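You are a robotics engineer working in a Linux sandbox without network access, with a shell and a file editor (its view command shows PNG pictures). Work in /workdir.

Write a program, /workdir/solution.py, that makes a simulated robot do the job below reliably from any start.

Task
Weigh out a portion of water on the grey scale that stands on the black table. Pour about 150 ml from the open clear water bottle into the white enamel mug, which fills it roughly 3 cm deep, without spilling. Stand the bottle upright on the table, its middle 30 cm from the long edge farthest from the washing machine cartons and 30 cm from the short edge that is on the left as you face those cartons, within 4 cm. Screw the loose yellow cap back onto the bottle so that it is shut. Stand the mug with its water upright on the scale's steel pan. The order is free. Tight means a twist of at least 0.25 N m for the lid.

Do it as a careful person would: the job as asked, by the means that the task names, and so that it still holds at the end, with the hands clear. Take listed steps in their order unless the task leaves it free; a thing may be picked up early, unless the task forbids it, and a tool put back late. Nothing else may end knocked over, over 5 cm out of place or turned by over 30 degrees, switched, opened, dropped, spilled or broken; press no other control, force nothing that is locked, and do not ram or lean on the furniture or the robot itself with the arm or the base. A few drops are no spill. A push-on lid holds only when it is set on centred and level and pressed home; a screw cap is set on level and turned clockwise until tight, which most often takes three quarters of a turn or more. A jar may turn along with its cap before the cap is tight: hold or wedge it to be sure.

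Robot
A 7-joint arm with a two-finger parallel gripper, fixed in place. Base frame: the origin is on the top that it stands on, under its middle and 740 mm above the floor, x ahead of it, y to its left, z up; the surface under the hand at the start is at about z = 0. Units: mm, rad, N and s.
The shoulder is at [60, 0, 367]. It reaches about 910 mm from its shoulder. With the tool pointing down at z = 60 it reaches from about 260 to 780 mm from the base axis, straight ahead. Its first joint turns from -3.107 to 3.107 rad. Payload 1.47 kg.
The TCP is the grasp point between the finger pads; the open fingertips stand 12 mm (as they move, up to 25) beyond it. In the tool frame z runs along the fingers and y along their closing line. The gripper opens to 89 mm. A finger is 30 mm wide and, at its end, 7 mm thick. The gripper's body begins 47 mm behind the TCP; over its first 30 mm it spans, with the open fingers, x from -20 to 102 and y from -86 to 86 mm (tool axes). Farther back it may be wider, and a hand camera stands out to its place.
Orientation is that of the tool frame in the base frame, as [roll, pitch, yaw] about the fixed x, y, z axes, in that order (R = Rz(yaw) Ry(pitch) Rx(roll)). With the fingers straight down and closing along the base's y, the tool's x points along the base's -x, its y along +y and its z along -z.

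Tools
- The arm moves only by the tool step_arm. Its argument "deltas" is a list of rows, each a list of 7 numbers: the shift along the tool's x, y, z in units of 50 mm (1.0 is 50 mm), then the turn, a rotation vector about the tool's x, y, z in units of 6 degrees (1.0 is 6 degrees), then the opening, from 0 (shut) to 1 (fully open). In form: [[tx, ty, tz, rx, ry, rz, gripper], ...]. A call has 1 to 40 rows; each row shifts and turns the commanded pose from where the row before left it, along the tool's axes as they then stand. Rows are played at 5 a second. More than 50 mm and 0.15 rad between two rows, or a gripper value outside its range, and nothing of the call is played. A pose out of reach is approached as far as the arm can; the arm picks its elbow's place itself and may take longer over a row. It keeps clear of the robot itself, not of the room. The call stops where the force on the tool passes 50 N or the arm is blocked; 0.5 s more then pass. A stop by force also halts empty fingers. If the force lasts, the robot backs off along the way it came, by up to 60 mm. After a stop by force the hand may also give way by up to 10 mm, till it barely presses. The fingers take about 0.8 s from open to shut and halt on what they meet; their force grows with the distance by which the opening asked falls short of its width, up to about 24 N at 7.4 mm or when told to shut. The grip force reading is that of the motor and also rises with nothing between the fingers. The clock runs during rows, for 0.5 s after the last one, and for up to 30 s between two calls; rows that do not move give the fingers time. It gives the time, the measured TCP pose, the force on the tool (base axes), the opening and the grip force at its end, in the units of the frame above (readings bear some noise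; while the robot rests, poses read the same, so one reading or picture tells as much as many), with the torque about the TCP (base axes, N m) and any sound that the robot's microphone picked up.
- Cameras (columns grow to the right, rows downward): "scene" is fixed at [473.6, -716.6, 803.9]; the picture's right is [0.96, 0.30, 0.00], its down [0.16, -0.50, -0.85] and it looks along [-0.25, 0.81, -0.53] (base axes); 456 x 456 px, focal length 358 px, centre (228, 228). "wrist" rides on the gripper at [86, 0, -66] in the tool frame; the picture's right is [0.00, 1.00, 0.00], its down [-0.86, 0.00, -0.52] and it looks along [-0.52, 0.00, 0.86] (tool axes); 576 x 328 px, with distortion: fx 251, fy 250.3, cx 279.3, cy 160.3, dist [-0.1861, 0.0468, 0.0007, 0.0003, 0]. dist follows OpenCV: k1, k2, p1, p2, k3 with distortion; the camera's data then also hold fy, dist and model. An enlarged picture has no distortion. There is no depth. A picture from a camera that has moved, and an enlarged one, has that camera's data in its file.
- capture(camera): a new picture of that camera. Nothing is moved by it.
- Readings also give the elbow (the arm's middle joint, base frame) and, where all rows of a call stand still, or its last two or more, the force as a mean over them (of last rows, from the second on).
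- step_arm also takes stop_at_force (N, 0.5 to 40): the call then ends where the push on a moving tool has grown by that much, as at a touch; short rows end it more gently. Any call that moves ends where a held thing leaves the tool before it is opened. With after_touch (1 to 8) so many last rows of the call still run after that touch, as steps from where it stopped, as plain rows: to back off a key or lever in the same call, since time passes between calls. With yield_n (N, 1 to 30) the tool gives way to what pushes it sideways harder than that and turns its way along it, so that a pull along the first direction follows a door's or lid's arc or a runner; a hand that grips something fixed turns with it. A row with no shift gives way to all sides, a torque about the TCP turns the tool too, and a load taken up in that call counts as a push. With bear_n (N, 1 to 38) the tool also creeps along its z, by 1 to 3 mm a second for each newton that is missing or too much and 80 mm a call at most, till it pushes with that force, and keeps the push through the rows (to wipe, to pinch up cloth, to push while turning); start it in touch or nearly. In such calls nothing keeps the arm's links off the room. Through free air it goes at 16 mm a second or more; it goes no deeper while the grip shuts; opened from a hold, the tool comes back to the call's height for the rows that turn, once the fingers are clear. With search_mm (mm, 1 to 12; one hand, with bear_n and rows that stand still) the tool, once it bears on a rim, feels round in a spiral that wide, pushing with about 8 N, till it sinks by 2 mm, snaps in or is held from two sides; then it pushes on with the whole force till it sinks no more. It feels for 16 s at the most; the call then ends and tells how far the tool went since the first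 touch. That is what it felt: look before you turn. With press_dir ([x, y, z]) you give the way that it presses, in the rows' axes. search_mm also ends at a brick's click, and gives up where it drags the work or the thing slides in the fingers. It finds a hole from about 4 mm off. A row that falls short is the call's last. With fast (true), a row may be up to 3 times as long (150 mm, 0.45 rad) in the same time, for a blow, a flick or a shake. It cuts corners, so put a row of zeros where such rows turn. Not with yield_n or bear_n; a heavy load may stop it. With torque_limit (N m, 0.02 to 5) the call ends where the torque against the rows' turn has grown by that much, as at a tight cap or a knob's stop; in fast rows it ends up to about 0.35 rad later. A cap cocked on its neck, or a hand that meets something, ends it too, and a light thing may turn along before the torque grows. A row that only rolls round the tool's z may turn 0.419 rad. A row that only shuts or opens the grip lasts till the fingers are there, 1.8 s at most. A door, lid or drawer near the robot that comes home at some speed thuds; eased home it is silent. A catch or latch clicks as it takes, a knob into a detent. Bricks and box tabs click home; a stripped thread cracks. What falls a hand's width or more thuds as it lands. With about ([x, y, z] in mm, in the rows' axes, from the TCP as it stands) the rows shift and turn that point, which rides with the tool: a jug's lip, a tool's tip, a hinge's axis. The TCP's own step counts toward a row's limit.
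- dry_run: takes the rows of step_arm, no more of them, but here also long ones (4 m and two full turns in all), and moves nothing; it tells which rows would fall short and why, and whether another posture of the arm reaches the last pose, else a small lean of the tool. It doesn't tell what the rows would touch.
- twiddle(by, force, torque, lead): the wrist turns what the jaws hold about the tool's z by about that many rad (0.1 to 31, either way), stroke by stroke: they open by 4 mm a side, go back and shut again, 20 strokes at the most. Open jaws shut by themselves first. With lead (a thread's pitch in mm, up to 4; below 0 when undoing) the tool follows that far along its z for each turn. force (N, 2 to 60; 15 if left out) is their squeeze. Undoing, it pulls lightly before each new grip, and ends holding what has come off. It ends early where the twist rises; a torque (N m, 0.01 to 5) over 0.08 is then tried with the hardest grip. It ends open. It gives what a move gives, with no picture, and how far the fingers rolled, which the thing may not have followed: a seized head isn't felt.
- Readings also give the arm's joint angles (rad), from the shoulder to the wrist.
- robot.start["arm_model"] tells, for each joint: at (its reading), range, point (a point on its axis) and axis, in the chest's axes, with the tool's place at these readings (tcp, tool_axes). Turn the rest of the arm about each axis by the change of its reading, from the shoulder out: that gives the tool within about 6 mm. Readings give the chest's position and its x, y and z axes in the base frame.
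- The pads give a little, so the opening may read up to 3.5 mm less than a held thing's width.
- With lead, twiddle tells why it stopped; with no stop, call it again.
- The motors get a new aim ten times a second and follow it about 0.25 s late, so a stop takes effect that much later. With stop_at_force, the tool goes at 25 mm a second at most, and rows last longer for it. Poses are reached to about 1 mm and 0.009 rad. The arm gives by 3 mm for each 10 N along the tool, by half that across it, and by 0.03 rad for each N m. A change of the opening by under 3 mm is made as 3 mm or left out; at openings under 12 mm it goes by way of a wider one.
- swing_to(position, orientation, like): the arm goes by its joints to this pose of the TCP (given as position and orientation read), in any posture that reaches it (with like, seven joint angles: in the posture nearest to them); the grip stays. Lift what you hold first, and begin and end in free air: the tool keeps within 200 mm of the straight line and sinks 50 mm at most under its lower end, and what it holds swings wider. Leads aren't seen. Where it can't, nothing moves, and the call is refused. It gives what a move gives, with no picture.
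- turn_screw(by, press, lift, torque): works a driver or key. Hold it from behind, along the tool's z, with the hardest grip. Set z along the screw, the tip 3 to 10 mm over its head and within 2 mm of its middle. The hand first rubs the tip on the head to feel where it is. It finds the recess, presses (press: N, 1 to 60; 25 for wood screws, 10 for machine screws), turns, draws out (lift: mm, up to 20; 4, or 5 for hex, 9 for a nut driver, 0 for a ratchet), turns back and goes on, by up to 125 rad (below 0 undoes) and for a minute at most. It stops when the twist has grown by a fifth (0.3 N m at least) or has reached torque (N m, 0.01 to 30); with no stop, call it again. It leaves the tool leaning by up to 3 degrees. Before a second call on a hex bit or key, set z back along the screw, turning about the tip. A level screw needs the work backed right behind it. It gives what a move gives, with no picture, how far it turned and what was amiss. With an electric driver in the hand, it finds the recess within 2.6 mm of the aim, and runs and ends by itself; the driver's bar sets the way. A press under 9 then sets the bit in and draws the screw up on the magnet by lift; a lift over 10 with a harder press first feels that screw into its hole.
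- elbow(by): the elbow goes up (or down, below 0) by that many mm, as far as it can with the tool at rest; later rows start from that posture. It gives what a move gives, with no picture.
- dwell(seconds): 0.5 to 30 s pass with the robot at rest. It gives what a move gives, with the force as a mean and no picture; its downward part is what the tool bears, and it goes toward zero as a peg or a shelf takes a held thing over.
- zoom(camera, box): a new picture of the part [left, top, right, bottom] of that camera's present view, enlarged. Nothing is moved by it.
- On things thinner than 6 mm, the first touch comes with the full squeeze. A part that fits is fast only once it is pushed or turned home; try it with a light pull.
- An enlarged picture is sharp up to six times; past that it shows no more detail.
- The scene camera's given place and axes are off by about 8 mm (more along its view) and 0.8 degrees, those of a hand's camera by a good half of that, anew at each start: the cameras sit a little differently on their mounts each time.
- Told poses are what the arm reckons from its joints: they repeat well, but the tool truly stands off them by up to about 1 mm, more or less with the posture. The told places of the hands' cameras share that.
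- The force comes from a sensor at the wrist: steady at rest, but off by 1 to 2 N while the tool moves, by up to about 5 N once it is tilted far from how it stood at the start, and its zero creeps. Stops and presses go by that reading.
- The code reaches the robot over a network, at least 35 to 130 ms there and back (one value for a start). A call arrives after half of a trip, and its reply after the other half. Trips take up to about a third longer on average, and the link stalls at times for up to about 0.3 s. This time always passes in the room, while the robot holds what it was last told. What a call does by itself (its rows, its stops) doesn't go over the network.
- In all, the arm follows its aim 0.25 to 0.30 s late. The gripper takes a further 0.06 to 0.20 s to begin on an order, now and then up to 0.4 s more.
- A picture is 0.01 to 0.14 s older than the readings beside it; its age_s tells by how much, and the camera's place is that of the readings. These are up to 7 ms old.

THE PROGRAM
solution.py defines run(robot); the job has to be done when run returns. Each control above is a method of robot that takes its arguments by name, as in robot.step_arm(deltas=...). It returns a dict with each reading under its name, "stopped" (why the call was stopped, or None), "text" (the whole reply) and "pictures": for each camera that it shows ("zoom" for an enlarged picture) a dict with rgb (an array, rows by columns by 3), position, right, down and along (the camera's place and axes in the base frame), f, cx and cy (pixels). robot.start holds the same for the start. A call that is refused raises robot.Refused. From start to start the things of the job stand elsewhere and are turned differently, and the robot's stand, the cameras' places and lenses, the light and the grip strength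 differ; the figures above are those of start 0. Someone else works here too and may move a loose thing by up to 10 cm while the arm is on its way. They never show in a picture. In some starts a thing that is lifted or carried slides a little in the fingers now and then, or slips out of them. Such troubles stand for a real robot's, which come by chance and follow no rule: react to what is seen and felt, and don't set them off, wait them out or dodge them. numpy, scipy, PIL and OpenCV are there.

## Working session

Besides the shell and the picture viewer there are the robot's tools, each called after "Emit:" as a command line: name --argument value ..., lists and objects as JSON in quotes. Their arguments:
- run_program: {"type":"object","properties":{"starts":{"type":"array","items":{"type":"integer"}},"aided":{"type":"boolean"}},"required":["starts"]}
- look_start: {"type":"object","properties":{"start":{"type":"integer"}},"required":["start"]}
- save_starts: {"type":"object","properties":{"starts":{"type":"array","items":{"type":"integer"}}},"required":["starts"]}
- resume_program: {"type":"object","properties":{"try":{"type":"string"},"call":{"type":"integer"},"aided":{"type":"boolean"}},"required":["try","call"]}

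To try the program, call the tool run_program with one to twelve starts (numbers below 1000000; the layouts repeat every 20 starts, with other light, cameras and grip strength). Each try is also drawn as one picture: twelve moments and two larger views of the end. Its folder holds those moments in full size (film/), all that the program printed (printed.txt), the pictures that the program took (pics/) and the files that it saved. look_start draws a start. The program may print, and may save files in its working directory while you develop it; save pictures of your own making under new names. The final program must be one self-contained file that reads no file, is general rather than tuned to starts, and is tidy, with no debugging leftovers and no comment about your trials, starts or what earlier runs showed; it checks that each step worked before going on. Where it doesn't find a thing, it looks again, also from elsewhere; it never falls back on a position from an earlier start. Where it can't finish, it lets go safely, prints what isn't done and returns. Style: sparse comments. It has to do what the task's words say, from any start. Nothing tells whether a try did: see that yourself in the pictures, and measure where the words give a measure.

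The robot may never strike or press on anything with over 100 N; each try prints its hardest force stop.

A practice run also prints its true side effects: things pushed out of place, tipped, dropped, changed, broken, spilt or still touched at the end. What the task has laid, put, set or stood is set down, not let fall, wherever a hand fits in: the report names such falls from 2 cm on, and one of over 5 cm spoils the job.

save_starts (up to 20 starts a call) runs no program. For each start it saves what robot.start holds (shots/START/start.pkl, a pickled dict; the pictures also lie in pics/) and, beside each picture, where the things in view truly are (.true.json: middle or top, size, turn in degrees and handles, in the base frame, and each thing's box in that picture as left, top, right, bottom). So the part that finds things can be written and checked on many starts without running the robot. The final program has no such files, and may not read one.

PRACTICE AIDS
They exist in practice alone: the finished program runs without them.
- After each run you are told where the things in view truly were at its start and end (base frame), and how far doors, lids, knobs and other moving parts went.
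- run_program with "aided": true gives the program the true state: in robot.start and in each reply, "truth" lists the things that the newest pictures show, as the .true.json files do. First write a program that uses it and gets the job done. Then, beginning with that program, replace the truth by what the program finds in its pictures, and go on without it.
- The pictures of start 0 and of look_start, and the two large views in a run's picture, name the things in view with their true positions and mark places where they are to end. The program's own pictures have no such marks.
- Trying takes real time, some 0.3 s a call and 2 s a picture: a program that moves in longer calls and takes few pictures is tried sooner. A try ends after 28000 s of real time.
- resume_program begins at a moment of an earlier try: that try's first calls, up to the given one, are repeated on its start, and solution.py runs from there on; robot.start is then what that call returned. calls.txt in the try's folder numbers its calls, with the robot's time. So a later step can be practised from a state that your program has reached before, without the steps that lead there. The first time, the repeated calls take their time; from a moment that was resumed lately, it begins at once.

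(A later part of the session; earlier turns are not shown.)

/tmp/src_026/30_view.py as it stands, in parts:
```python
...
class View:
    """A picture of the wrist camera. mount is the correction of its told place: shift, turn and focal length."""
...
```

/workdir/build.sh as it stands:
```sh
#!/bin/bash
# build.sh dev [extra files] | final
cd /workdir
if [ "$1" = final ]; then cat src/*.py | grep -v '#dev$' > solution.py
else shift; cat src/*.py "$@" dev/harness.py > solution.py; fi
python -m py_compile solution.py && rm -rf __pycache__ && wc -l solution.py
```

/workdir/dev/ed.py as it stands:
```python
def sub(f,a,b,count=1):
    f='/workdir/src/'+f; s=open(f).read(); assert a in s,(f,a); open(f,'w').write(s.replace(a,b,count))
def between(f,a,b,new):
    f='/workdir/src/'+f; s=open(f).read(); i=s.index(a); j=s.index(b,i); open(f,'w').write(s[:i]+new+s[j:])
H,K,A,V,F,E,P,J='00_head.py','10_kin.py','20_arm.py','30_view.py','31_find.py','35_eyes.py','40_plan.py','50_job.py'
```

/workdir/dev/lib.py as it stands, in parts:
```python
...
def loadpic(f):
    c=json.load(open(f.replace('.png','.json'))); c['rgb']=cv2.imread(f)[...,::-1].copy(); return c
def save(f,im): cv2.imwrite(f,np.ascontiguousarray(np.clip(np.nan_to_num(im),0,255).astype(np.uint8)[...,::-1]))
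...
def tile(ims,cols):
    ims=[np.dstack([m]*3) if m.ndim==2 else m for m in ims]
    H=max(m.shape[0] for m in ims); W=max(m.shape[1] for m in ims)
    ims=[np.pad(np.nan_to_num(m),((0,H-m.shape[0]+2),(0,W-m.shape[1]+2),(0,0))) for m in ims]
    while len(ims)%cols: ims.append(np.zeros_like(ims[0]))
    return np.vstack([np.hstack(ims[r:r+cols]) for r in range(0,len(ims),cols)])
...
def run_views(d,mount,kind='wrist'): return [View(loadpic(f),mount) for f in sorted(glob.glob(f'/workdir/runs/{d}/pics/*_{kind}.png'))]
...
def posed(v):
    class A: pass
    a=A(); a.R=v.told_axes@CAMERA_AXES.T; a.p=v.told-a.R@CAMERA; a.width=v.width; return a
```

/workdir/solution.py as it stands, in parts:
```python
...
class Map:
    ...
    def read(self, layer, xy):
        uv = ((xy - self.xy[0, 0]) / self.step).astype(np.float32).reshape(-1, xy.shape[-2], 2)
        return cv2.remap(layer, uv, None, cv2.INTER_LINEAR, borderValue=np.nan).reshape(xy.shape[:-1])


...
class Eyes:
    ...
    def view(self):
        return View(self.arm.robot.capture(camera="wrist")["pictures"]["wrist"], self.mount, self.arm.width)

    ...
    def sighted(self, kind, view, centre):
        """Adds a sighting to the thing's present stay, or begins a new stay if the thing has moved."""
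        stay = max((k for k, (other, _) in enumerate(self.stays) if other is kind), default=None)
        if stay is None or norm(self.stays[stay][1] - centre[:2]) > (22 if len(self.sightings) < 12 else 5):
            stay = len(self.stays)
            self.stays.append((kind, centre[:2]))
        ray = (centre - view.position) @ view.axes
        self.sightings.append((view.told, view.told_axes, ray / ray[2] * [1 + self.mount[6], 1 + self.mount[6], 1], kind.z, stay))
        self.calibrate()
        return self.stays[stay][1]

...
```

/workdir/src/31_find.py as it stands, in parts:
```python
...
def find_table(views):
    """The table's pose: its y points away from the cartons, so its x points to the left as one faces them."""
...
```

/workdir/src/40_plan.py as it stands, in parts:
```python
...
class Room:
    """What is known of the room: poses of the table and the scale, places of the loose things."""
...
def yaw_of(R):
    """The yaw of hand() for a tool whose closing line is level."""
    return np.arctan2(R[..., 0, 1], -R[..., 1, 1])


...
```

```bash
cd /workdir && sed -n 845p solution.py && python - <<'EOF'
exec(open('dev/ed.py').read())
sub(E, """        ray = (centre - view.position) @ view.axes
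        self.sightings.append((view.told, view.told_axes, ray / ray[2] * [1 + self.mount[6], 1 + self.mount[6], 1], kind.z, stay))
""", """        ray = (centre - view.position) @ view.axes * [1 + self.mount[6], 1 + self.mount[6], 1]
        self.sightings.append((view.told, view.told_axes, ray / ray[2], kind.z, stay))
""")
EOF
./build.sh final; awk 'length>128{print FNR": "length}' solution.py; cp solution.py dev/final_v1.py; md5sum solution.py
```

```text
        self.sightings.append((view.told, view.told_axes, ray / ray[2] * [1 + self.mount[6], 1 + self.mount[6], 1], kind.z, stay))
2051 solution.py
46f565fa1d9a962835c0a99b8808b6e3  solution.py
```

Emit:
run_program --starts '[100,101,102,103,104,105,106,107,108,109]'

```text
start 100: the program ran to its end; ended at 498 s after 366 calls; force stops 0; side effects: none; picture: runs/051_start100/film.png
truly, at the start (base frame, mm): water bottle middle [573.0, 250.0, 107.0], turned -31.0 degrees; enamel mug middle [370.0, 77.0, 40.0], turned 83.0 degrees; shop scale pan top [250.0, 407.0, 105.0], turned 0.0 degrees; shop scale middle [250.0, 387.0, 210.0], turned 0.0 degrees; shop scale tare button middle [310.0, 243.0, 64.0], slid to -0.0 (shut 0.0, open 2.0)
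truly, at the end (base frame, mm): water bottle middle [552.0, 399.0, 107.0], turned -48.0 degrees; enamel mug middle [252.0, 404.0, 145.0], turned 70.0 degrees; shop scale pan top [250.0, 407.0, 105.0], turned 0.0 degrees; shop scale middle [250.0, 387.0, 210.0], turned 0.0 degrees; shop scale tare button middle [310.0, 243.0, 64.0], slid to -0.0 (shut 0.0, open 2.0); lid middle [552.0, 399.0, 210.0], turned -69.0 degrees
truly, parts that move: shop scale tare button slides from 0 (shut) to 2 (open) mm: -0 at the start, -0 to -0 on the way, -0 at the end; orange gun tape guide turns from 0 (shut) to 38 (open) degrees: -0.2 at the start, -0.2 to -0.2 on the way, -0.2 at the end; orange gun roller turns from 0 (shut) to 360 (open) degrees: -0 at the start, -0 to -0 on the way, -0 at the end

start 101: the program ran to its end; ended at 551 s after 396 calls; force stops 0; side effects: none; picture: runs/051_start101/film.png
truly, at the start (base frame, mm): water bottle middle [659.0, 149.0, 107.0], turned -25.0 degrees; enamel mug middle [299.0, 123.0, 40.0], turned 64.0 degrees; shop scale pan top [200.0, 445.0, 105.0], turned 0.0 degrees; shop scale middle [200.0, 425.0, 210.0], turned 0.0 degrees; shop scale tare button middle [260.0, 281.0, 64.0], slid to -0.0 (shut 0.0, open 2.0)
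truly, at the end (base frame, mm): water bottle middle [496.0, 406.0, 107.0], turned -20.0 degrees; enamel mug middle [199.0, 441.0, 145.0], turned 123.0 degrees; shop scale pan top [200.0, 445.0, 105.0], turned 0.0 degrees; shop scale middle [200.0, 425.0, 210.0], turned 0.0 degrees; shop scale tare button middle [260.0, 281.0, 64.0], slid to -0.0 (shut 0.0, open 2.0); lid middle [496.0, 406.0, 210.0], turned -84.0 degrees
truly, parts that move: shop scale tare button slides from 0 (shut) to 2 (open) mm: -0 at the start, -0 to -0 on the way, -0 at the end

start 102: the program ran to its end; ended at 526 s after 382 calls; force stops 0; side effects: none; picture: runs/051_start102/film.png
truly, at the start (base frame, mm): water bottle middle [405.0, -42.0, 107.0], turned 59.0 degrees; enamel mug middle [515.0, -382.0, 40.0], turned -9.0 degrees; shop scale pan top [192.0, -450.0, 105.0], turned 90.0 degrees; lid middle [430.0, -210.0, 7.0], turned -90.0 degrees
truly, at the end (base frame, mm): water bottle middle [175.0, -166.0, 107.0], turned 54.0 degrees; enamel mug middle [213.0, -458.0, 145.0], turned -98.0 degrees; shop scale pan top [192.0, -450.0, 105.0], turned 90.0 degrees; shop scale middle [212.0, -450.0, 210.0], turned 90.0 degrees; lid middle [175.0, -166.0, 210.0], turned -56.0 degrees; shop scale tare button middle [355.0, -390.0, 64.0], slid to -0.0 (shut 0.0, open 2.0)
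truly, parts that move: shop scale tare button slides from 0 (shut) to 2 (open) mm: -0 at the start, -0 to -0 on the way, -0 at the end

start 103: the program ran to its end; ended at 476 s after 360 calls; force stops 0; side effects: none; picture: runs/051_start103/film.png
truly, at the start (base frame, mm): water bottle middle [630.0, -14.0, 107.0], turned -99.0 degrees; enamel mug middle [300.0, 79.0, 40.0], turned 77.0 degrees; packing table top [250.0, 245.0, 0.0], turned 180.0 degrees
truly, at the end (base frame, mm): water bottle middle [552.0, 350.0, 107.0], turned -66.0 degrees; enamel mug middle [259.0, 443.0, 145.0], turned 76.0 degrees; packing table top [250.0, 245.0, 0.0], turned 180.0 degrees; shop scale pan top [250.0, 450.0, 105.0], turned 0.0 degrees; shop scale middle [250.0, 430.0, 210.0], turned 0.0 degrees; shop scale tare button middle [310.0, 286.0, 64.0], slid to -0.0 (shut 0.0, open 2.0); lid middle [552.0, 350.0, 210.0], turned -17.0 degrees
truly, parts that move: shop scale tare button slides from 0 (shut) to 2 (open) mm: -0 at the start, -0 to -0 on the way, -0 at the end

start 104: the program ran to its end; ended at 613 s after 451 calls; force stops 0; side effects: none; picture: runs/051_start104/film.png
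truly, at the start (base frame, mm): water bottle middle [543.0, -36.0, 107.0], turned -121.0 degrees; enamel mug middle [340.0, -38.0, 40.0], turned -101.0 degrees; shop scale pan top [200.0, 475.0, 105.0], turned 0.0 degrees; lid middle [440.0, 120.0, 7.0], turned -180.0 degrees
truly, at the end (base frame, mm): water bottle middle [501.0, 403.0, 107.0], turned -91.0 degrees; enamel mug middle [207.0, 466.0, 145.0], turned 64.0 degrees; shop scale pan top [200.0, 475.0, 105.0], turned 0.0 degrees; shop scale middle [200.0, 455.0, 210.0], turned 0.0 degrees; shop scale tare button middle [260.0, 311.0, 64.0], slid to -0.0 (shut 0.0, open 2.0); lid middle [501.0, 403.0, 210.0], turned -17.0 degrees
truly, parts that move: shop scale tare button slides from 0 (shut) to 2 (open) mm: -0 at the start, -0 to -0 on the way, -0 at the end; orange gun brake knob turns from 0 (shut) to 180 (open) degrees: 0 at the start, 0 to 0 on the way, 0 at the end

start 105: the program ran to its end; ended at 545 s after 395 calls; force stops 0; side effects: none; picture: runs/051_start105/film.png
truly, at the start (base frame, mm): water bottle middle [383.0, 57.0, 107.0], turned -128.0 degrees; enamel mug middle [497.0, -164.0, 40.0], turned -162.0 degrees; shop scale tare button middle [303.0, -249.0, 64.0], slid to -0.0 (shut 0.0, open 2.0); shop scale middle [244.0, -392.0, 210.0], turned 135.0 degrees
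truly, at the end (base frame, mm): water bottle middle [22.0, -209.0, 107.0], turned -171.0 degrees; enamel mug middle [244.0, -403.0, 145.0], turned -71.0 degrees; shop scale pan top [230.0, -407.0, 105.0], turned 135.0 degrees; shop scale middle [244.0, -392.0, 210.0], turned 135.0 degrees; shop scale tare button middle [303.0, -249.0, 64.0], slid to -0.0 (shut 0.0, open 2.0); lid middle [22.0, -209.0, 210.0], turned -79.0 degrees
truly, parts that move: shop scale tare button slides from 0 (shut) to 2 (open) mm: -0 at the start, -0 to -0 on the way, -0 at the end

start 106: the program ran to its end; ended at 483 s after 352 calls; force stops 0; side effects: none; picture: runs/051_start106/film.png
truly, at the start (base frame, mm): water bottle middle [610.0, 278.0, 107.0], turned 174.0 degrees; enamel mug middle [550.0, 171.0, 40.0], turned -12.0 degrees; packing table top [250.0, 245.0, 0.0], turned 180.0 degrees; shop scale pan top [250.0, 447.0, 105.0], turned 0.0 degrees; shop scale tare button middle [310.0, 283.0, 64.0], slid to -0.0 (shut 0.0, open 2.0); shop scale middle [250.0, 427.0, 210.0], turned 0.0 degrees
truly, at the end (base frame, mm): water bottle middle [551.0, 350.0, 107.0], turned 164.0 degrees; enamel mug middle [255.0, 438.0, 145.0], turned 63.0 degrees; packing table top [250.0, 245.0, 0.0], turned 180.0 degrees; shop scale pan top [250.0, 447.0, 105.0], turned 0.0 degrees; shop scale middle [250.0, 427.0, 210.0], turned 0.0 degrees; shop scale tare button middle [310.0, 283.0, 64.0], slid to -0.0 (shut 0.0, open 2.0); lid middle [551.0, 350.0, 210.0], turned -90.0 degrees
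truly, parts that move: shop scale tare button slides from 0 (shut) to 2 (open) mm: -0 at the start, -0 to -0 on the way, -0 at the end

start 107: the program ran to its end; ended at 541 s after 398 calls; force stops 0; side effects: none; picture: runs/051_start107/film.png
truly, at the start (base frame, mm): water bottle middle [537.0, 149.0, 107.0], turned -43.0 degrees; enamel mug middle [597.0, 276.0, 40.0], turned -32.0 degrees; shop scale pan top [458.0, -178.0, 105.0], turned 135.0 degrees; shop scale tare button middle [531.0, -20.0, 64.0], slid to -0.0 (shut 0.0, open 2.0); lid middle [452.0, 156.0, 7.0], turned -45.0 degrees; shop scale middle [472.0, -164.0, 210.0], turned 135.0 degrees
truly, at the end (base frame, mm): water bottle middle [220.0, 1.0, 107.0], turned -139.0 degrees; enamel mug middle [477.0, -170.0, 145.0], turned -77.0 degrees; shop scale pan top [458.0, -178.0, 105.0], turned 135.0 degrees; shop scale middle [472.0, -164.0, 210.0], turned 135.0 degrees; shop scale tare button middle [531.0, -20.0, 64.0], slid to -0.0 (shut 0.0, open 2.0); lid middle [220.0, 1.0, 210.0], turned -71.0 degrees
truly, parts that move: shop scale tare button slides from 0 (shut) to 2 (open) mm: -0 at the start, -0 to -0 on the way, -0 at the end

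start 108: the program ran to its end; ended at 549 s after 401 calls; force stops 0; side effects: none; picture: runs/051_start108/film.png
truly, at the start (base frame, mm): water bottle middle [411.0, 758.0, 107.0], turned 104.0 degrees; enamel mug middle [485.0, 379.0, 40.0], turned 15.0 degrees; shop scale pan top [192.0, 450.0, 105.0], turned 90.0 degrees; shop scale middle [212.0, 450.0, 210.0], turned 90.0 degrees
truly, at the end (base frame, mm): water bottle middle [154.0, 747.0, 107.0], turned 113.0 degrees; enamel mug middle [222.0, 457.0, 145.0], turned 60.0 degrees; shop scale pan top [192.0, 450.0, 105.0], turned 90.0 degrees; shop scale middle [212.0, 450.0, 210.0], turned 90.0 degrees; shop scale tare button middle [356.0, 510.0, 64.0], slid to -0.0 (shut 0.0, open 2.0); lid middle [154.0, 747.0, 210.0], turned -55.0 degrees; orange gun hub spring middle [250.0, 31.0, 38.0], slid to -0.0 (shut 0.0, open 4.0)
truly, parts that move: shop scale tare button slides from 0 (shut) to 2 (open) mm: -0 at the start, -0 to -0 on the way, -0 at the end; orange gun hub spring slides from 0 (shut) to 4 (open) mm: -0 at the start, -0 to -0 on the way, -0 at the end; orange gun brake knob turns from 0 (shut) to 180 (open) degrees: 0 at the start, 0 to 0 on the way, 0 at the end; orange gun hub turns from 0 (shut) to 360 (open) degrees: -0 at the start, -0 to -0 on the way, -0 at the end; clear tape end turns from 0 (shut) to 140 (open) degrees: 0 at the start, 0 to 0 on the way, 0 at the end; eighth clear tape length turns from 0 (shut) to 140 (open) degrees: 0 at the start, 0 to 0 on the way, 0 at the end; seventh clear tape length turns from 0 (shut) to 140 (open) degrees: 0 at the start, 0 to 0 on the way, 0 at the end; orange gun tape guide turns from 0 (shut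) to 38 (open) degrees: -0.2 at the start, -0.2 to -0.2 on the way, -0.2 at the end

start 109: the program ran to its end; ended at 713 s after 524 calls; force stops 0; side effects: none; picture: runs/051_start109/film.png
truly, at the start (base frame, mm): water bottle middle [258.0, 146.0, 107.0], turned 47.0 degrees; enamel mug middle [457.0, 51.0, 40.0], turned -173.0 degrees; shop scale pan top [450.0, -224.0, 105.0], turned -180.0 degrees; shop scale middle [450.0, -204.0, 210.0], turned -180.0 degrees; shop scale tare button middle [390.0, -60.0, 64.0], slid to -0.0 (shut 0.0, open 2.0)
truly, at the end (base frame, mm): water bottle middle [148.0, -245.0, 107.0], turned -122.0 degrees; enamel mug middle [455.0, -218.0, 145.0], turned -36.0 degrees; shop scale pan top [450.0, -224.0, 105.0], turned -180.0 degrees; shop scale middle [450.0, -204.0, 210.0], turned -180.0 degrees; shop scale tare button middle [390.0, -60.0, 64.0], slid to -0.0 (shut 0.0, open 2.0); lid middle [148.0, -245.0, 210.0], turned -18.0 degrees
truly, parts that move: shop scale tare button slides from 0 (shut) to 2 (open) mm: -0 at the start, -0 to -0 on the way, -0 at the end; clear tape end turns from 0 (shut) to 140 (open) degrees: 0 at the start, 0 to 0 on the way, 0 at the end; eighth clear tape length turns from 0 (shut) to 140 (open) degrees: 0 at the start, 0 to 0 on the way, 0 at the end; seventh clear tape length turns from 0 (shut) to 140 (open) degrees: 0 at the start, 0 to 0 on the way, 0 at the end; sixth clear tape length turns from 0 (shut) to 140 (open) degrees: 0 at the start, 0 to 0 on the way, 0 at the end; orange gun hub spring slides from 0 (shut) to 4 (open) mm: -0 at the start, -0 to -0 on the way, -0 at the end
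```

```bash
cd /workdir && cat runs/051_*/printed.txt | head; ls runs/051_start100/pics | tail -4; ls runs/051_start100/film; cat > dev/disp.py <<'EOF'
# disp.py run: first and last picture of the lit display for each start
import sys, glob, cv2, numpy as np
rows=[]
for d in sorted(glob.glob(f'/workdir/runs/{sys.argv[1]}_*')):
    hits=[]
    for f in sorted(glob.glob(d+'/pics/*zoom*.png')):
        im=cv2.imread(f).astype(int); b,g,r=im[...,0],im[...,1],im[...,2]
        m=(g-np.maximum(r,b))>55
        if m.sum()>1200: hits.append((f,m))
    tiles=[]
    for f,m in ([hits[0],hits[-1]] if hits else []):
        im=cv2.imread(f); ys,xs=np.nonzero(m); cx,cy=int(np.median(xs)),int(np.median(ys))
        h=int(max(np.ptp(np.percentile(xs,[2,98])),np.ptp(np.percentile(ys,[2,98])))*0.8)+10
        t=cv2.resize(cv2.getRectSubPix(im,(2*h,2*h),(cx,cy)),(110,110),interpolation=cv2.INTER_AREA); tiles.append(t)
    while len(tiles)<2: tiles.append(np.zeros((110,110,3),np.uint8))
    t=np.hstack(tiles); t=cv2.copyMakeBorder(t,16,2,2,2,cv2.BORDER_CONSTANT,value=(255,255,255))
    cv2.putText(t,d.split('_')[-1]+f' ({len(hits)})',(4,13),0,0.45,(0,0,0),1); rows.append(t)
while len(rows)%4: rows.append(np.zeros_like(rows[0]))
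cv2.imwrite('/tmp/disp.png',np.vstack([np.hstack(rows[i:i+4]) for i in range(0,len(rows),4)]))
EOF
python dev/disp.py 051
```

```text
406_wrist.json
406_wrist.png
407_zoom.json
407_zoom.png
00_0s.png
01_21s.png
02_44s.png
03_85s.png
04_107s.png
05_143s.png
06_183s.png
07_228s.png
08_284s.png
09_335s.png
10_415s.png
11_498s.png
```

View /tmp/disp.png

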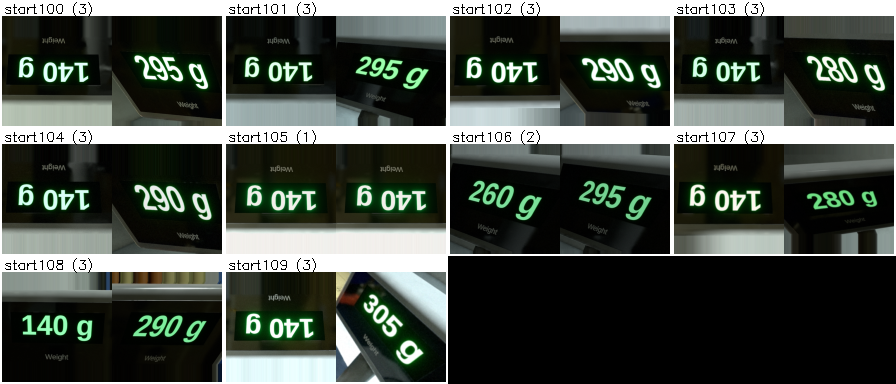

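```bash
cd /workdir && sed -i 's/>55$/>30/; s/m.sum()>1200/m.sum()>900/' dev/disp.py && python dev/disp.py 051 && python - <<'EOF'
import cv2, numpy as np
a=cv2.imread('/tmp/disp.png'); b=cv2.imread('/workdir/runs/051_start105/film.png'); print(a.shape,b.shape)
EOF
```

```text
(384, 896, 3) (1000, 1280, 3)
```

View /tmp/disp.png

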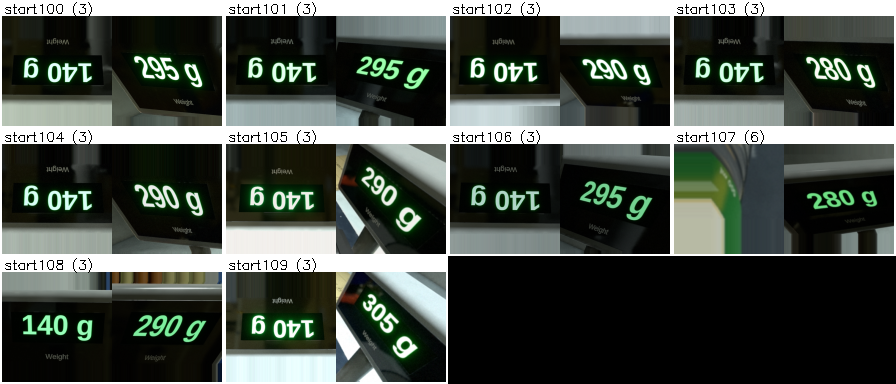

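View /workdir/runs/051_start105/film.png

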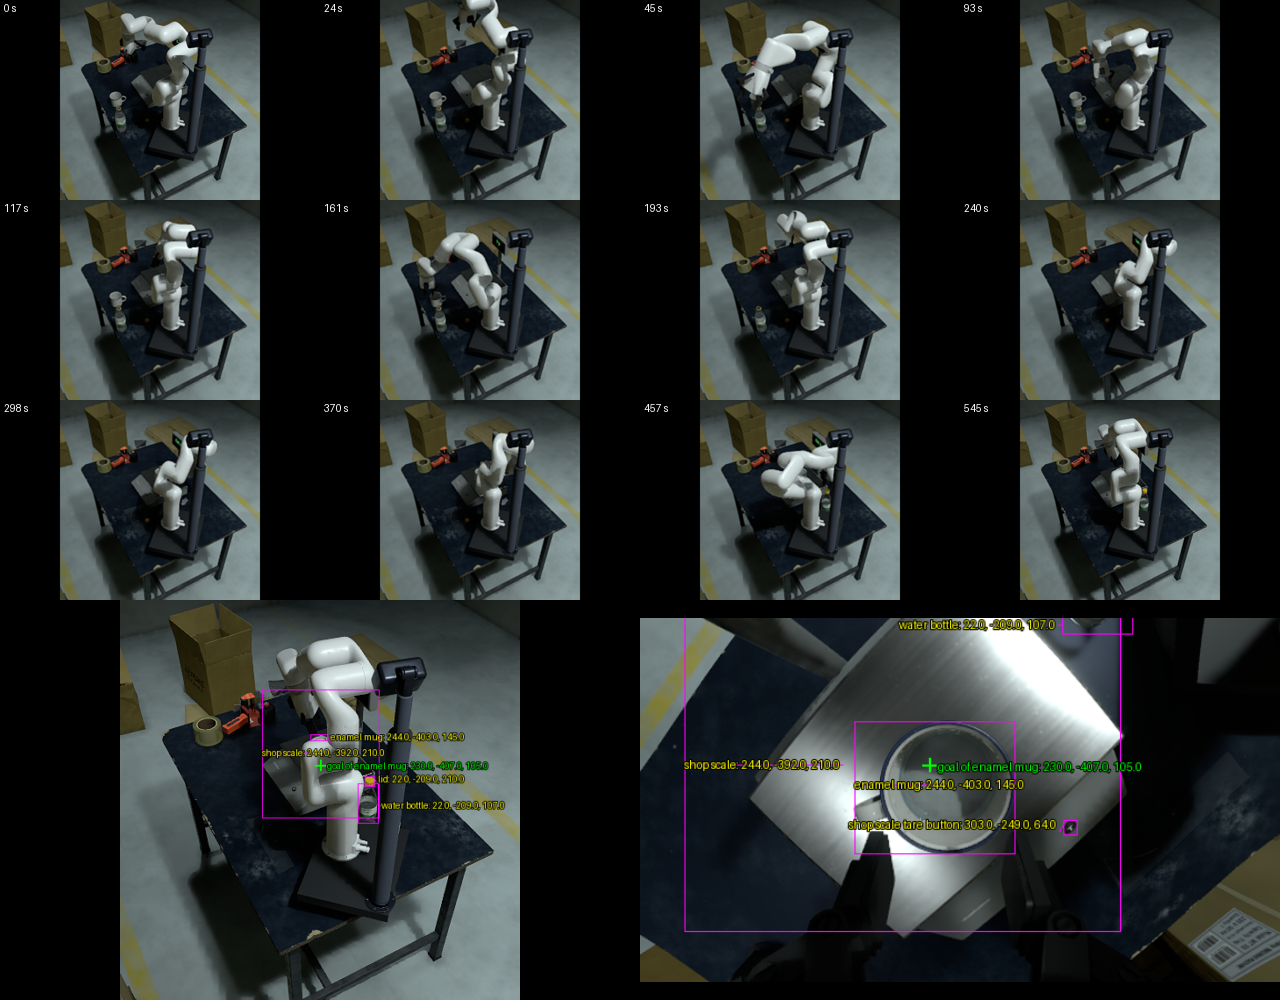

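```bash
cd /workdir && head -5 runs/051_start105/calls.txt | cut -c1-250; cat dev/lib.py | head -50; cat runs/051_start105/pics/010_wrist.json; grep -h "^room" runs/0[34]*_start{5,25,45,65,18,38,58,78}/log.txt 2>/dev/null | tr -s ' ' | cut -c1-120
```

```text
1 2.2 s step_arm
2 3.8 s swing_to
3 6.0 s swing_to
4 7.6 s swing_to
5 9.9 s swing_to
import glob, sys, time, json, pickle
for f in sorted(glob.glob('/workdir/src/*.py')): exec(compile(open(f).read(),f,'exec'))
np.set_printoptions(precision=2,suppress=True,linewidth=160)
def loadpic(f):
    c=json.load(open(f.replace('.png','.json'))); c['rgb']=cv2.imread(f)[...,::-1].copy(); return c
def save(f,im): cv2.imwrite(f,np.ascontiguousarray(np.clip(np.nan_to_num(im),0,255).astype(np.uint8)[...,::-1]))
def rundir(i): return f'/workdir/runs/{"021" if i<10 else "022"}_start{i}'
def survey_views(i,mount=None):
    mount=np.zeros(7) if mount is None else mount
    return [View(loadpic(f),mount) for f in sorted(glob.glob(rundir(i)+'/pics/*_wrist.png'))[1:]]
def tile(ims,cols):
    ims=[np.dstack([m]*3) if m.ndim==2 else m for m in ims]
    H=max(m.shape[0] for m in ims); W=max(m.shape[1] for m in ims)
    ims=[np.pad(np.nan_to_num(m),((0,H-m.shape[0]+2),(0,W-m.shape[1]+2),(0,0))) for m in ims]
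    while len(ims)%cols: ims.append(np.zeros_like(ims[0]))
    return np.vstack([np.hstack(ims[r:r+cols]) for r in range(0,len(ims),cols)])
def TR(i):
    T={}
    for c in ('scene','wrist'):
        for t in json.load(open(f'/workdir/shots/{i}/pics/000_{c}.true.json'))['things']: T[t['name']]=t
    return T
def START(i): return pickle.load(open(f'/workdir/shots/{i}/start.pkl','rb'))
class FakeArm:
    def __init__(s,i):
        st=START(i); s.kin=Kinematics(st['arm_model'],np.array(st['chest position'])); s.q=np.array([0,-0.6,0,2.07,0,0.96,0.])
def true_room(i):
    T=TR(i); tb,sc=pickle.load(open(f'/workdir/dev/tb/tb{i}.pkl','rb'))
    r=Room(tb,sc); m=T['enamel mug']; r.handle=np.radians(m['yaw'])
    r.place={RING:np.array(T['water bottle']['centre'][:2]),MUG:np.array(m['centre'][:2])-16*heading(r.handle),CAP:np.array(T['lid']['centre'][:2]) if 'lid' in T else to_base(tb,(240,-180))}
    r.clutter=[prism(to_base(tb,(-480,-110)),0,125,(100,200),12,tb[2])]
    return r
def log(*a): print(*a)
def keep(*a): pass
def run_views(d,mount,kind='wrist'): return [View(loadpic(f),mount) for f in sorted(glob.glob(f'/workdir/runs/{d}/pics/*_{kind}.png'))]
import re
def last_mount(d,k=-1):
    l=[x for x in open(glob.glob(f'/workdir/runs/{d}*')[0]+'/log.txt') if x.startswith('  mount')][k]
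    v=[float(x) for x in re.findall(r'-?\d+\.\d*(?:e-?\d+)?',l)][:7]; return np.r_[v[:3],np.radians(v[3:6]),v[6]]
def pic(d,n,w=88.8): return View(loadpic(glob.glob(f'/workdir/runs/{d}*/pics/{n:03d}_*.png')[0]),last_mount(d),w)
def posed(v):
    class A: pass
    a=A(); a.R=v.told_axes@CAMERA_AXES.T; a.p=v.told-a.R@CAMERA; a.width=v.width; return a
{"position": [12.5, -449.6, 716.6], "right": [-0.9942, 0.1075, 0.0031], "down": [0.1054, 0.9795, -0.1712], "along": [-0.0215, -0.1699, -0.9853], "f": 251.0, "cx": 279.3, "cy": 160.3, "fy": 250.3, "dist": [-0.1861, 0.0468, 0.0007, 0.0003, 0], "model": "radial", "age_s": 0.042}room [ 287. -353. 2.36] [ 227. -410. 2.37] [ 4.16 -211.58] [ 4.16 -211.58] [array([ 718.25, -596.75, 0. , 125. , 185.62,
room [ 287. -354. 2.36] [ 230. -409. 2.37] [ 4.16 -212.58] [ 4.16 -212.58] [array([ 723.25, -597.75, 0. , 125. , 182.08,
room [ 287. -353. 2.36] [ 230. -409. 2.37] [ 4.16 -211.58] [ 4.16 -211.58] [array([ 720.75, -596.75, 0. , 125. , 180.31,
room [ 287. -353. 2.36] [ 228. -410. 2.37] [ 4.16 -211.58] [ 4.16 -211.58] [array([ 503.25, -946.75, 0. , 125. , 93.69, 
room [ 287. -357. 2.36] [ 227. -409. 2.37] [ 4.16 -215.58] [ 4.16 -215.58] [array([ 644.5 , -674.5 , 0. , 125. , 293.45,
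room [ 287. -353. 2.36] [ 227. -409. 2.37] [ 4.16 -211.58] [ 4.16 -211.58] [array([ 719.5 , -598. , 0. , 125. , 185.62, 
```

```bash
cd /workdir && cat > /tmp/t105.py <<'EOF'
exec(open('/workdir/dev/lib.py').read())
d='051_start105'
fs=sorted(glob.glob(f'/workdir/runs/{d}/pics/*.png'))
print([f.split('/')[-1][:5] for f in fs][:40], len(fs))
vs=run_views(d,np.zeros(7))[1:14]
tb=find_table(vs); print(tb, Room(tb,None).mark)
for f in fs[-24:]:
    v=View(loadpic(f),np.zeros(7)); a=posed(v); print(f.split('/')[-1], a.p.round(), np.degrees(yaw_of(a.R)).round(), np.degrees(np.arccos(-a.R[2,2])).round())
EOF
python /tmp/t105.py
```

```text
['000_s', '000_w', '010_w', '015_w', '019_w', '023_w', '026_w', '032_w', '036_w', '039_w', '043_w', '046_w', '050_w', '053_w', '057_w', '064_w', '065_z', '071_w', '072_z', '077_w', '078_z', '084_w', '085_z', '092_w', '093_z', '104_w', '105_z', '110_w', '111_z', '115_w', '116_z', '121_w', '122_z', '124_w', '125_z', '128_w', '130_w', '144_w', '145_z', '150_w'] 93
[ 283.   -343.      2.36] [  -0.33 -202.57]
307_wrist.png [241. -55. 120.] 15.0 20.0
308_zoom.png [241. -55. 120.] 15.0 20.0
310_wrist.png [241. -54.  80.] 15.0 20.0
312_wrist.png [241. -55.  50.] 15.0 20.0
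330_wrist.png [   4. -210.  294.] -105.0 20.0
331_zoom.png [   4. -210.  294.] -105.0 20.0
334_wrist.png [   4. -210.  273.] -105.0 20.0
335_zoom.png [   4. -209.  273.] -105.0 20.0
337_wrist.png [   4. -210.  257.] -105.0 20.0
347_wrist.png [   4. -208.  275.] -120.0 nan
348_zoom.png [   4. -208.  275.] -120.0 nan
349_zoom.png [   4. -208.  275.] -120.0 nan
353_wrist.png [ -22. -163.  345.] -60.0 20.0
354_zoom.png [ -22. -163.  345.] -60.0 20.0
360_wrist.png [   5. -207.  275.] -120.0 nan
361_zoom.png [   5. -207.  275.] -120.0 nan
363_wrist.png [   5. -208.  252.] -120.0 nan
364_zoom.png [   5. -208.  252.] -120.0 nan
379_wrist.png [   5. -207.  250.] -120.0 nan
380_zoom.png [   5. -207.  250.] -120.0 nan
431_wrist.png [  35. -228.  265.] 120.0 20.0
432_zoom.png [  35. -228.  265.] 120.0 20.0
436_wrist.png [ 267. -388.  265.] -180.0 20.0
437_zoom.png [ 267. -388.  265.] -180.0 20.0/tmp/t105.py:8: RuntimeWarning: invalid value encountered in arccos
  v=View(loadpic(f),np.zeros(7)); a=posed(v); print(f.split('/')[-1], a.p.round(), np.degrees(yaw_of(a.R)).round(), np.degrees(np.arccos(-a.R[2,2])).round())
```

```bash
cd /workdir && awk '$1>=335' runs/051_start105/calls.txt | awk '{printf "%s:%s:%s ", $1,$2,substr($4,1,5)}'; echo; python - <<'EOF'
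exec(open('/workdir/dev/lib.py').read())
d='/workdir/runs/051_start105/pics/'
ims=[cv2.imread(glob.glob(d+f'{n}_*.png')[0])[...,::-1] for n in (347,348,364,379,380,431)]
save('/tmp/m.png',tile([cv2.resize(m,(432,246),interpolation=cv2.INTER_AREA) for m in ims],3))
EOF
```

```text
335:474.5:step_ 336:475.6:dwell 337:480.4:step_ 338:481.2:step_ 339:481.5:captu 340:481.6:zoom 341:482.4:step_ 342:483.5:dwell 343:484.4:step_ 344:485.5:dwell 345:486.3:step_ 346:487.4:dwell 347:488.3:step_ 348:489.7:step_ 349:492.4:step_ 350:493.5:dwell 351:494.3:step_ 352:496.9:dwell 353:498.4:step_ 354:499.8:step_ 355:501.2:step_ 356:502.7:step_ 357:504.1:step_ 358:505.6:step_ 359:507.0:step_ 360:508.0:step_ 361:509.1:step_ 362:510.1:step_ 363:511.1:step_ 364:512.1:step_ 365:513.2:step_ 366:514.2:step_ 367:515.2:step_ 368:516.2:step_ 369:517.3:step_ 370:518.3:step_ 371:519.3:step_ 372:520.6:step_ 373:521.6:step_ 374:522.6:step_ 375:523.6:step_ 376:524.7:step_ 377:525.7:step_ 378:526.7:step_ 379:528.2:step_ 380:529.6:step_ 381:530.8:step_ 382:532.5:step_ 383:533.5:dwell 384:535.0:step_ 385:535.8:step_ 386:537.3:swing 387:538.6:swing 388:539.7:dwell 389:539.7:captu 390:540.1:zoom 391:541.0:step_ 392:543.4:swing 393:544.4:dwell 394:544.5:captu 395:544.7:zoom 
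```

View /tmp/m.png

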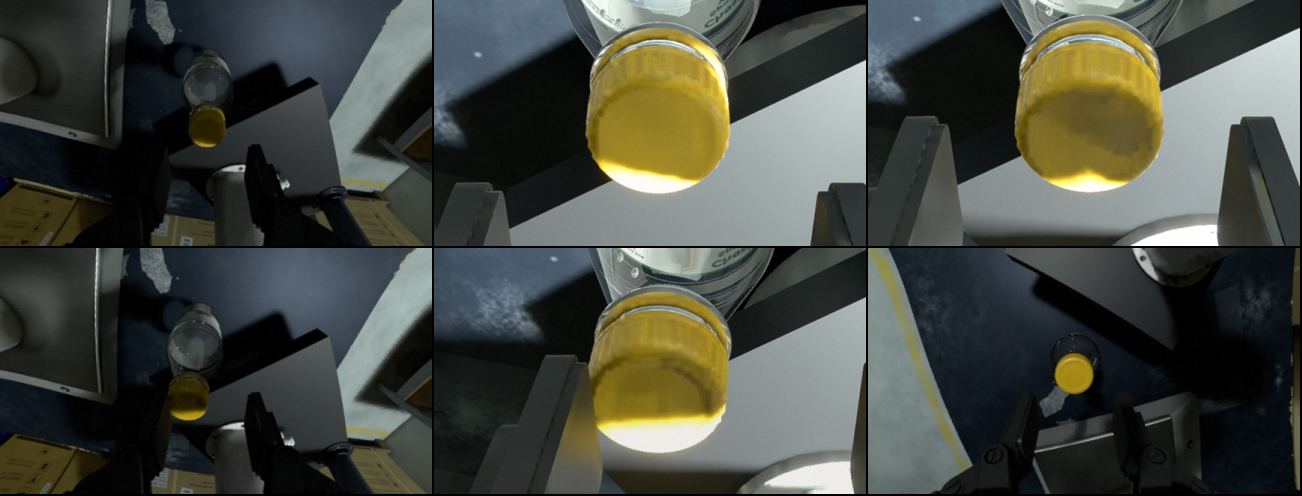

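Emit:
run_program --starts '[110,111,112,113,114,115,116,117,118,119]'

```text
start 110: the program ran to its end; ended at 464 s after 356 calls; force stops 0; side effects: none; picture: runs/052_start110/film.png
truly, at the start (base frame, mm): water bottle middle [605.0, 54.0, 107.0], turned 132.0 degrees; enamel mug middle [434.0, 261.0, 40.0], turned 112.0 degrees; packing table top [250.0, 295.0, 0.0], turned 180.0 degrees; shop scale pan top [250.0, 571.0, 105.0], turned 0.0 degrees; shop scale tare button middle [310.0, 407.0, 64.0], slid to -0.0 (shut 0.0, open 2.0)
truly, at the end (base frame, mm): water bottle middle [553.0, 392.0, 107.0], turned 154.0 degrees; enamel mug middle [253.0, 562.0, 145.0], turned 83.0 degrees; packing table top [250.0, 295.0, 0.0], turned 180.0 degrees; shop scale pan top [250.0, 571.0, 105.0], turned 0.0 degrees; shop scale middle [250.0, 551.0, 210.0], turned 0.0 degrees; shop scale tare button middle [310.0, 407.0, 64.0], slid to -0.0 (shut 0.0, open 2.0); lid middle [553.0, 392.0, 210.0], turned -58.0 degrees
truly, parts that move: shop scale tare button slides from 0 (shut) to 2 (open) mm: -0 at the start, -0 to -0 on the way, -0 at the end

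start 111: the program ran to its end; ended at 177 s after 158 calls; force stops 0; side effects: none; picture: runs/052_start111/film.png
truly, at the start (base frame, mm): water bottle middle [530.0, 80.0, 107.0], turned -96.0 degrees; enamel mug middle [505.0, -48.0, 40.0], turned -62.0 degrees; shop scale pan top [200.0, 403.0, 105.0], turned 0.0 degrees; shop scale middle [200.0, 383.0, 210.0], turned 0.0 degrees; shop scale tare button middle [260.0, 239.0, 64.0], slid to -0.0 (shut 0.0, open 2.0)
truly, at the end (base frame, mm): water bottle middle [530.0, 80.0, 107.0], turned -96.0 degrees; enamel mug middle [561.0, -43.0, 40.0], turned -61.0 degrees; shop scale pan top [200.0, 403.0, 105.0], turned 0.0 degrees; lid middle [440.0, 120.0, 7.0], turned -180.0 degrees; shop scale tare button middle [260.0, 239.0, 64.0], slid to -0.0 (shut 0.0, open 2.0)
truly, parts that move: shop scale tare button slides from 0 (shut) to 2 (open) mm: -0 at the start, -0 to -0 on the way, -0 at the end
Not done: standing the mug on the scale; reading the scale; pouring the portion; setting the cap on; screwing the cap on; tightening the cap; standing the bottle at its place - because the arm finds no posture to get at the mug

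start 112: the program ran to its end; ended at 469 s after 364 calls; force stops 0; side effects: none; picture: runs/052_start112/film.png
truly, at the start (base frame, mm): water bottle middle [731.0, 155.0, 107.0], turned -85.0 degrees; enamel mug middle [408.0, 275.0, 40.0], turned -11.0 degrees; packing table top [250.0, 295.0, 0.0], turned 180.0 degrees; shop scale pan top [250.0, 599.0, 98.0], turned 0.0 degrees; lid middle [490.0, 120.0, 7.0], turned 180.0 degrees
truly, at the end (base frame, mm): water bottle middle [553.0, 397.0, 107.0], turned -33.0 degrees; enamel mug middle [256.0, 587.0, 138.0], turned 67.0 degrees; packing table top [250.0, 295.0, 0.0], turned 180.0 degrees; shop scale pan top [250.0, 599.0, 98.0], turned 0.0 degrees; shop scale middle [250.0, 584.0, 204.0], turned 0.0 degrees; shop scale tare button middle [310.0, 433.0, 65.0], slid to -0.0 (shut 0.0, open 2.0); lid middle [553.0, 397.0, 210.0], turned -41.0 degrees
truly, parts that move: shop scale tare button slides from 0 (shut) to 2 (open) mm: -0 at the start, -0 to -0 on the way, -0 at the end; orange gun brake knob turns from 0 (shut) to 180 (open) degrees: 0 at the start, 0 to 0 on the way, 0 at the end

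start 113: the program ran to its end; ended at 529 s after 384 calls; force stops 0; side effects: none; picture: runs/052_start113/film.png
truly, at the start (base frame, mm): water bottle middle [361.0, 289.0, 107.0], turned 33.0 degrees; enamel mug middle [658.0, 66.0, 40.0], turned 133.0 degrees; shop scale pan top [442.0, -194.0, 105.0], turned 135.0 degrees; shop scale middle [456.0, -180.0, 210.0], turned 135.0 degrees; shop scale tare button middle [515.0, -36.0, 64.0], slid to -0.0 (shut 0.0, open 2.0)
truly, at the end (base frame, mm): water bottle middle [215.0, 5.0, 107.0], turned -21.0 degrees; enamel mug middle [455.0, -191.0, 145.0], turned -77.0 degrees; shop scale pan top [442.0, -194.0, 105.0], turned 135.0 degrees; shop scale middle [456.0, -180.0, 210.0], turned 135.0 degrees; shop scale tare button middle [515.0, -36.0, 64.0], slid to -0.0 (shut 0.0, open 2.0); lid middle [215.0, 5.0, 210.0], turned 75.0 degrees
truly, parts that move: shop scale tare button slides from 0 (shut) to 2 (open) mm: -0 at the start, -0 to -0 on the way, -0 at the end; clear tape end turns from 0 (shut) to 140 (open) degrees: 0 at the start, 0 to 0 on the way, 0 at the end; eighth clear tape length turns from 0 (shut) to 140 (open) degrees: 0 at the start, 0 to 0 on the way, 0 at the end; seventh clear tape length turns from 0 (shut) to 140 (open) degrees: 0 at the start, 0 to 0 on the way, 0 at the end; sixth clear tape length turns from 0 (shut) to 140 (open) degrees: 0 at the start, 0 to 0 on the way, 0 at the end

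start 114: the program ran to its end; ended at 474 s after 344 calls; force stops 0; side effects: none; picture: runs/052_start114/film.png
truly, at the start (base frame, mm): water bottle middle [701.0, 99.0, 107.0], turned -38.0 degrees; enamel mug middle [585.0, 117.0, 40.0], turned 76.0 degrees; packing table top [250.0, 245.0, 0.0], turned 180.0 degrees; shop scale pan top [250.0, 415.0, 105.0], turned 0.0 degrees; shop scale tare button middle [310.0, 251.0, 64.0], slid to -0.0 (shut 0.0, open 2.0); shop scale middle [250.0, 395.0, 210.0], turned 0.0 degrees
truly, at the end (base frame, mm): water bottle middle [547.0, 345.0, 107.0], turned -50.0 degrees; enamel mug middle [254.0, 407.0, 145.0], turned 77.0 degrees; packing table top [250.0, 245.0, 0.0], turned 180.0 degrees; shop scale pan top [250.0, 415.0, 105.0], turned 0.0 degrees; shop scale middle [250.0, 395.0, 210.0], turned 0.0 degrees; shop scale tare button middle [310.0, 251.0, 64.0], slid to -0.0 (shut 0.0, open 2.0); lid middle [547.0, 345.0, 210.0], turned -90.0 degrees
truly, parts that move: shop scale tare button slides from 0 (shut) to 2 (open) mm: -0 at the start, -0 to -0 on the way, -0 at the end

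start 115: the program ran to its end; ended at 518 s after 393 calls; force stops 0; side effects: none; picture: runs/052_start115/film.png
truly, at the start (base frame, mm): water bottle middle [556.0, 236.0, 107.0], turned 74.0 degrees; enamel mug middle [642.0, 25.0, 40.0], turned 46.0 degrees; shop scale pan top [384.0, -252.0, 105.0], turned 135.0 degrees; lid middle [452.0, 156.0, 7.0], turned -45.0 degrees
truly, at the end (base frame, mm): water bottle middle [215.0, 5.0, 107.0], turned -18.0 degrees; enamel mug middle [404.0, -243.0, 145.0], turned -44.0 degrees; shop scale pan top [384.0, -252.0, 105.0], turned 135.0 degrees; shop scale middle [398.0, -238.0, 210.0], turned 135.0 degrees; lid middle [215.0, 5.0, 210.0], turned 5.0 degrees
truly, parts that move: shop scale tare button slides from 0 (shut) to 2 (open) mm: -0 at the start, -0 to -0 on the way, -0 at the end; eighth clear tape length turns from 0 (shut) to 140 (open) degrees: 0 at the start, 0 to 0 on the way, 0 at the end; clear tape end turns from 0 (shut) to 140 (open) degrees: 0 at the start, 0 to 0 on the way, 0 at the end; seventh clear tape length turns from 0 (shut) to 140 (open) degrees: 0 at the start, 0 to 0 on the way, 0 at the end

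start 116: the program ran to its end; ended at 491 s after 372 calls; force stops 0; side effects: none; picture: runs/052_start116/film.png
truly, at the start (base frame, mm): water bottle middle [194.0, 240.0, 107.0], turned -129.0 degrees; enamel mug middle [658.0, 2.0, 40.0], turned 167.0 degrees; shop scale pan top [447.0, -189.0, 105.0], turned 135.0 degrees; shop scale middle [461.0, -175.0, 210.0], turned 135.0 degrees; shop scale tare button middle [520.0, -31.0, 64.0], slid to -0.0 (shut 0.0, open 2.0); lid middle [452.0, 156.0, 7.0], turned -45.0 degrees
truly, at the end (base frame, mm): water bottle middle [215.0, 6.0, 107.0], turned -166.0 degrees; enamel mug middle [461.0, -187.0, 145.0], turned -87.0 degrees; shop scale pan top [447.0, -189.0, 105.0], turned 135.0 degrees; shop scale middle [461.0, -175.0, 210.0], turned 135.0 degrees; shop scale tare button middle [520.0, -31.0, 64.0], slid to -0.0 (shut 0.0, open 2.0); lid middle [215.0, 6.0, 210.0], turned 77.0 degrees
truly, parts that move: shop scale tare button slides from 0 (shut) to 2 (open) mm: -0 at the start, -0 to -0 on the way, -0 at the end; clear tape end turns from 0 (shut) to 140 (open) degrees: 0 at the start, 0 to 0 on the way, 0 at the end; eighth clear tape length turns from 0 (shut) to 140 (open) degrees: 0 at the start, 0 to 0 on the way, 0 at the end; seventh clear tape length turns from 0 (shut) to 140 (open) degrees: 0 at the start, 0 to 0 on the way, 0 at the end; sixth clear tape length turns from 0 (shut) to 140 (open) degrees: 0 at the start, 0 to 0 on the way, 0 at the end

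start 117: the program ran to its end; ended at 550 s after 416 calls; force stops 0; side effects: none; picture: runs/052_start117/film.png
truly, at the start (base frame, mm): water bottle middle [194.0, -295.0, 107.0], turned -24.0 degrees; enamel mug middle [395.0, 258.0, 40.0], turned 39.0 degrees; packing table top [491.0, 74.0, 0.0], turned 45.0 degrees; shop scale pan top [625.0, -60.0, 105.0], turned -135.0 degrees; shop scale tare button middle [467.0, 14.0, 64.0], slid to -0.0 (shut 0.0, open 2.0); shop scale middle [611.0, -45.0, 210.0], turned -135.0 degrees
truly, at the end (base frame, mm): water bottle middle [357.0, -212.0, 107.0], turned -43.0 degrees; enamel mug middle [623.0, -48.0, 145.0], turned -5.0 degrees; packing table top [491.0, 74.0, 0.0], turned 45.0 degrees; shop scale pan top [625.0, -60.0, 105.0], turned -135.0 degrees; shop scale middle [611.0, -45.0, 210.0], turned -135.0 degrees; lid middle [357.0, -212.0, 210.0], turned 72.0 degrees; shop scale tare button middle [467.0, 14.0, 64.0], slid to -0.0 (shut 0.0, open 2.0)
truly, parts that move: shop scale tare button slides from 0 (shut) to 2 (open) mm: -0 at the start, -0 to -0 on the way, -0 at the end; clear tape end turns from 0 (shut) to 140 (open) degrees: 0 at the start, 0 to 0 on the way, 0 at the end; eighth clear tape length turns from 0 (shut) to 140 (open) degrees: 0 at the start, 0 to 0 on the way, 0 at the end; seventh clear tape length turns from 0 (shut) to 140 (open) degrees: 0 at the start, 0 to 0 on the way, 0 at the end; sixth clear tape length turns from 0 (shut) to 140 (open) degrees: 0 at the start, 0 to 0 on the way, 0 at the end

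start 118: the program ran to its end; ended at 546 s after 404 calls; force stops 0; side effects: none; picture: runs/052_start118/film.png
truly, at the start (base frame, mm): water bottle middle [284.0, 62.0, 107.0], turned 48.0 degrees; enamel mug middle [518.0, -143.0, 40.0], turned 50.0 degrees; shop scale pan top [229.0, -407.0, 105.0], turned 135.0 degrees
truly, at the end (base frame, mm): water bottle middle [4.0, -212.0, 107.0], turned 160.0 degrees; enamel mug middle [252.0, -400.0, 145.0], turned -54.0 degrees; shop scale pan top [229.0, -407.0, 105.0], turned 135.0 degrees; shop scale middle [243.0, -393.0, 210.0], turned 135.0 degrees; shop scale tare button middle [302.0, -249.0, 64.0], slid to -0.0 (shut 0.0, open 2.0)
truly, parts that move: shop scale tare button slides from 0 (shut) to 2 (open) mm: -0 at the start, -0 to -0 on the way, -0 at the end; clear tape end turns from 0 (shut) to 140 (open) degrees: 0 at the start, 0 to 0 on the way, 0 at the end; eighth clear tape length turns from 0 (shut) to 140 (open) degrees: 0 at the start, 0 to 0 on the way, 0 at the end; seventh clear tape length turns from 0 (shut) to 140 (open) degrees: 0 at the start, 0 to 0 on the way, 0 at the end; sixth clear tape length turns from 0 (shut) to 140 (open) degrees: 0 at the start, 0 to 0 on the way, 0 at the end; orange gun brake knob turns from 0 (shut) to 180 (open) degrees: 0 at the start, 0 to 0 on the way, 0 at the end; orange gun hub turns from 0 (shut) to 360 (open) degrees: -0 at the start, -0 to -0 on the way, -0 at the end; orange gun tape guide turns from 0 (shut) to 38 (open) degrees: -0.2 at the start, -0.2 to -0.2 on the way, -0.2 at the end

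start 119: the program ran to its end; ended at 506 s after 386 calls; force stops 0; side effects: none; picture: runs/052_start119/film.png
truly, at the start (base frame, mm): water bottle middle [715.0, 109.0, 107.0], turned -86.0 degrees; enamel mug middle [265.0, 196.0, 40.0], turned -21.0 degrees; packing table top [250.0, 245.0, 0.0], turned 180.0 degrees; shop scale pan top [250.0, 546.0, 98.0], turned 0.0 degrees; shop scale tare button middle [310.0, 380.0, 65.0], slid to -0.0 (shut 0.0, open 2.0); lid middle [490.0, 70.0, 7.0], turned 180.0 degrees
truly, at the end (base frame, mm): water bottle middle [553.0, 344.0, 107.0], turned -37.0 degrees; enamel mug middle [254.0, 534.0, 138.0], turned 70.0 degrees; packing table top [250.0, 245.0, 0.0], turned 180.0 degrees; shop scale pan top [250.0, 546.0, 98.0], turned 0.0 degrees; shop scale middle [250.0, 531.0, 204.0], turned 0.0 degrees; shop scale tare button middle [310.0, 380.0, 65.0], slid to -0.0 (shut 0.0, open 2.0); lid middle [553.0, 344.0, 210.0], turned -60.0 degrees
truly, parts that move: shop scale tare button slides from 0 (shut) to 2 (open) mm: -0 at the start, -0 to -0 on the way, -0 at the end; clear tape end turns from 0 (shut) to 140 (open) degrees: 0 at the start, 0 to 0 on the way, 0 at the end; eighth clear tape length turns from 0 (shut) to 140 (open) degrees: 0 at the start, 0 to 0 on the way, 0 at the end; seventh clear tape length turns from 0 (shut) to 140 (open) degrees: 0 at the start, 0 to 0 on the way, 0 at the end; sixth clear tape length turns from 0 (shut) to 140 (open) degrees: 0 at the start, 0 to 0 on the way, 0 at the end; orange gun brake knob turns from 0 (shut) to 180 (open) degrees: 0 at the start, 0 to 0 on the way, 0 at the end; orange gun hub turns from 0 (shut) to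 360 (open) degrees: -0 at the start, -0 to -0 on the way, -0 at the end; orange gun hub spring slides from 0 (shut) to 4 (open) mm: -0 at the start, -0 to -0 on the way, -0 at the end
```

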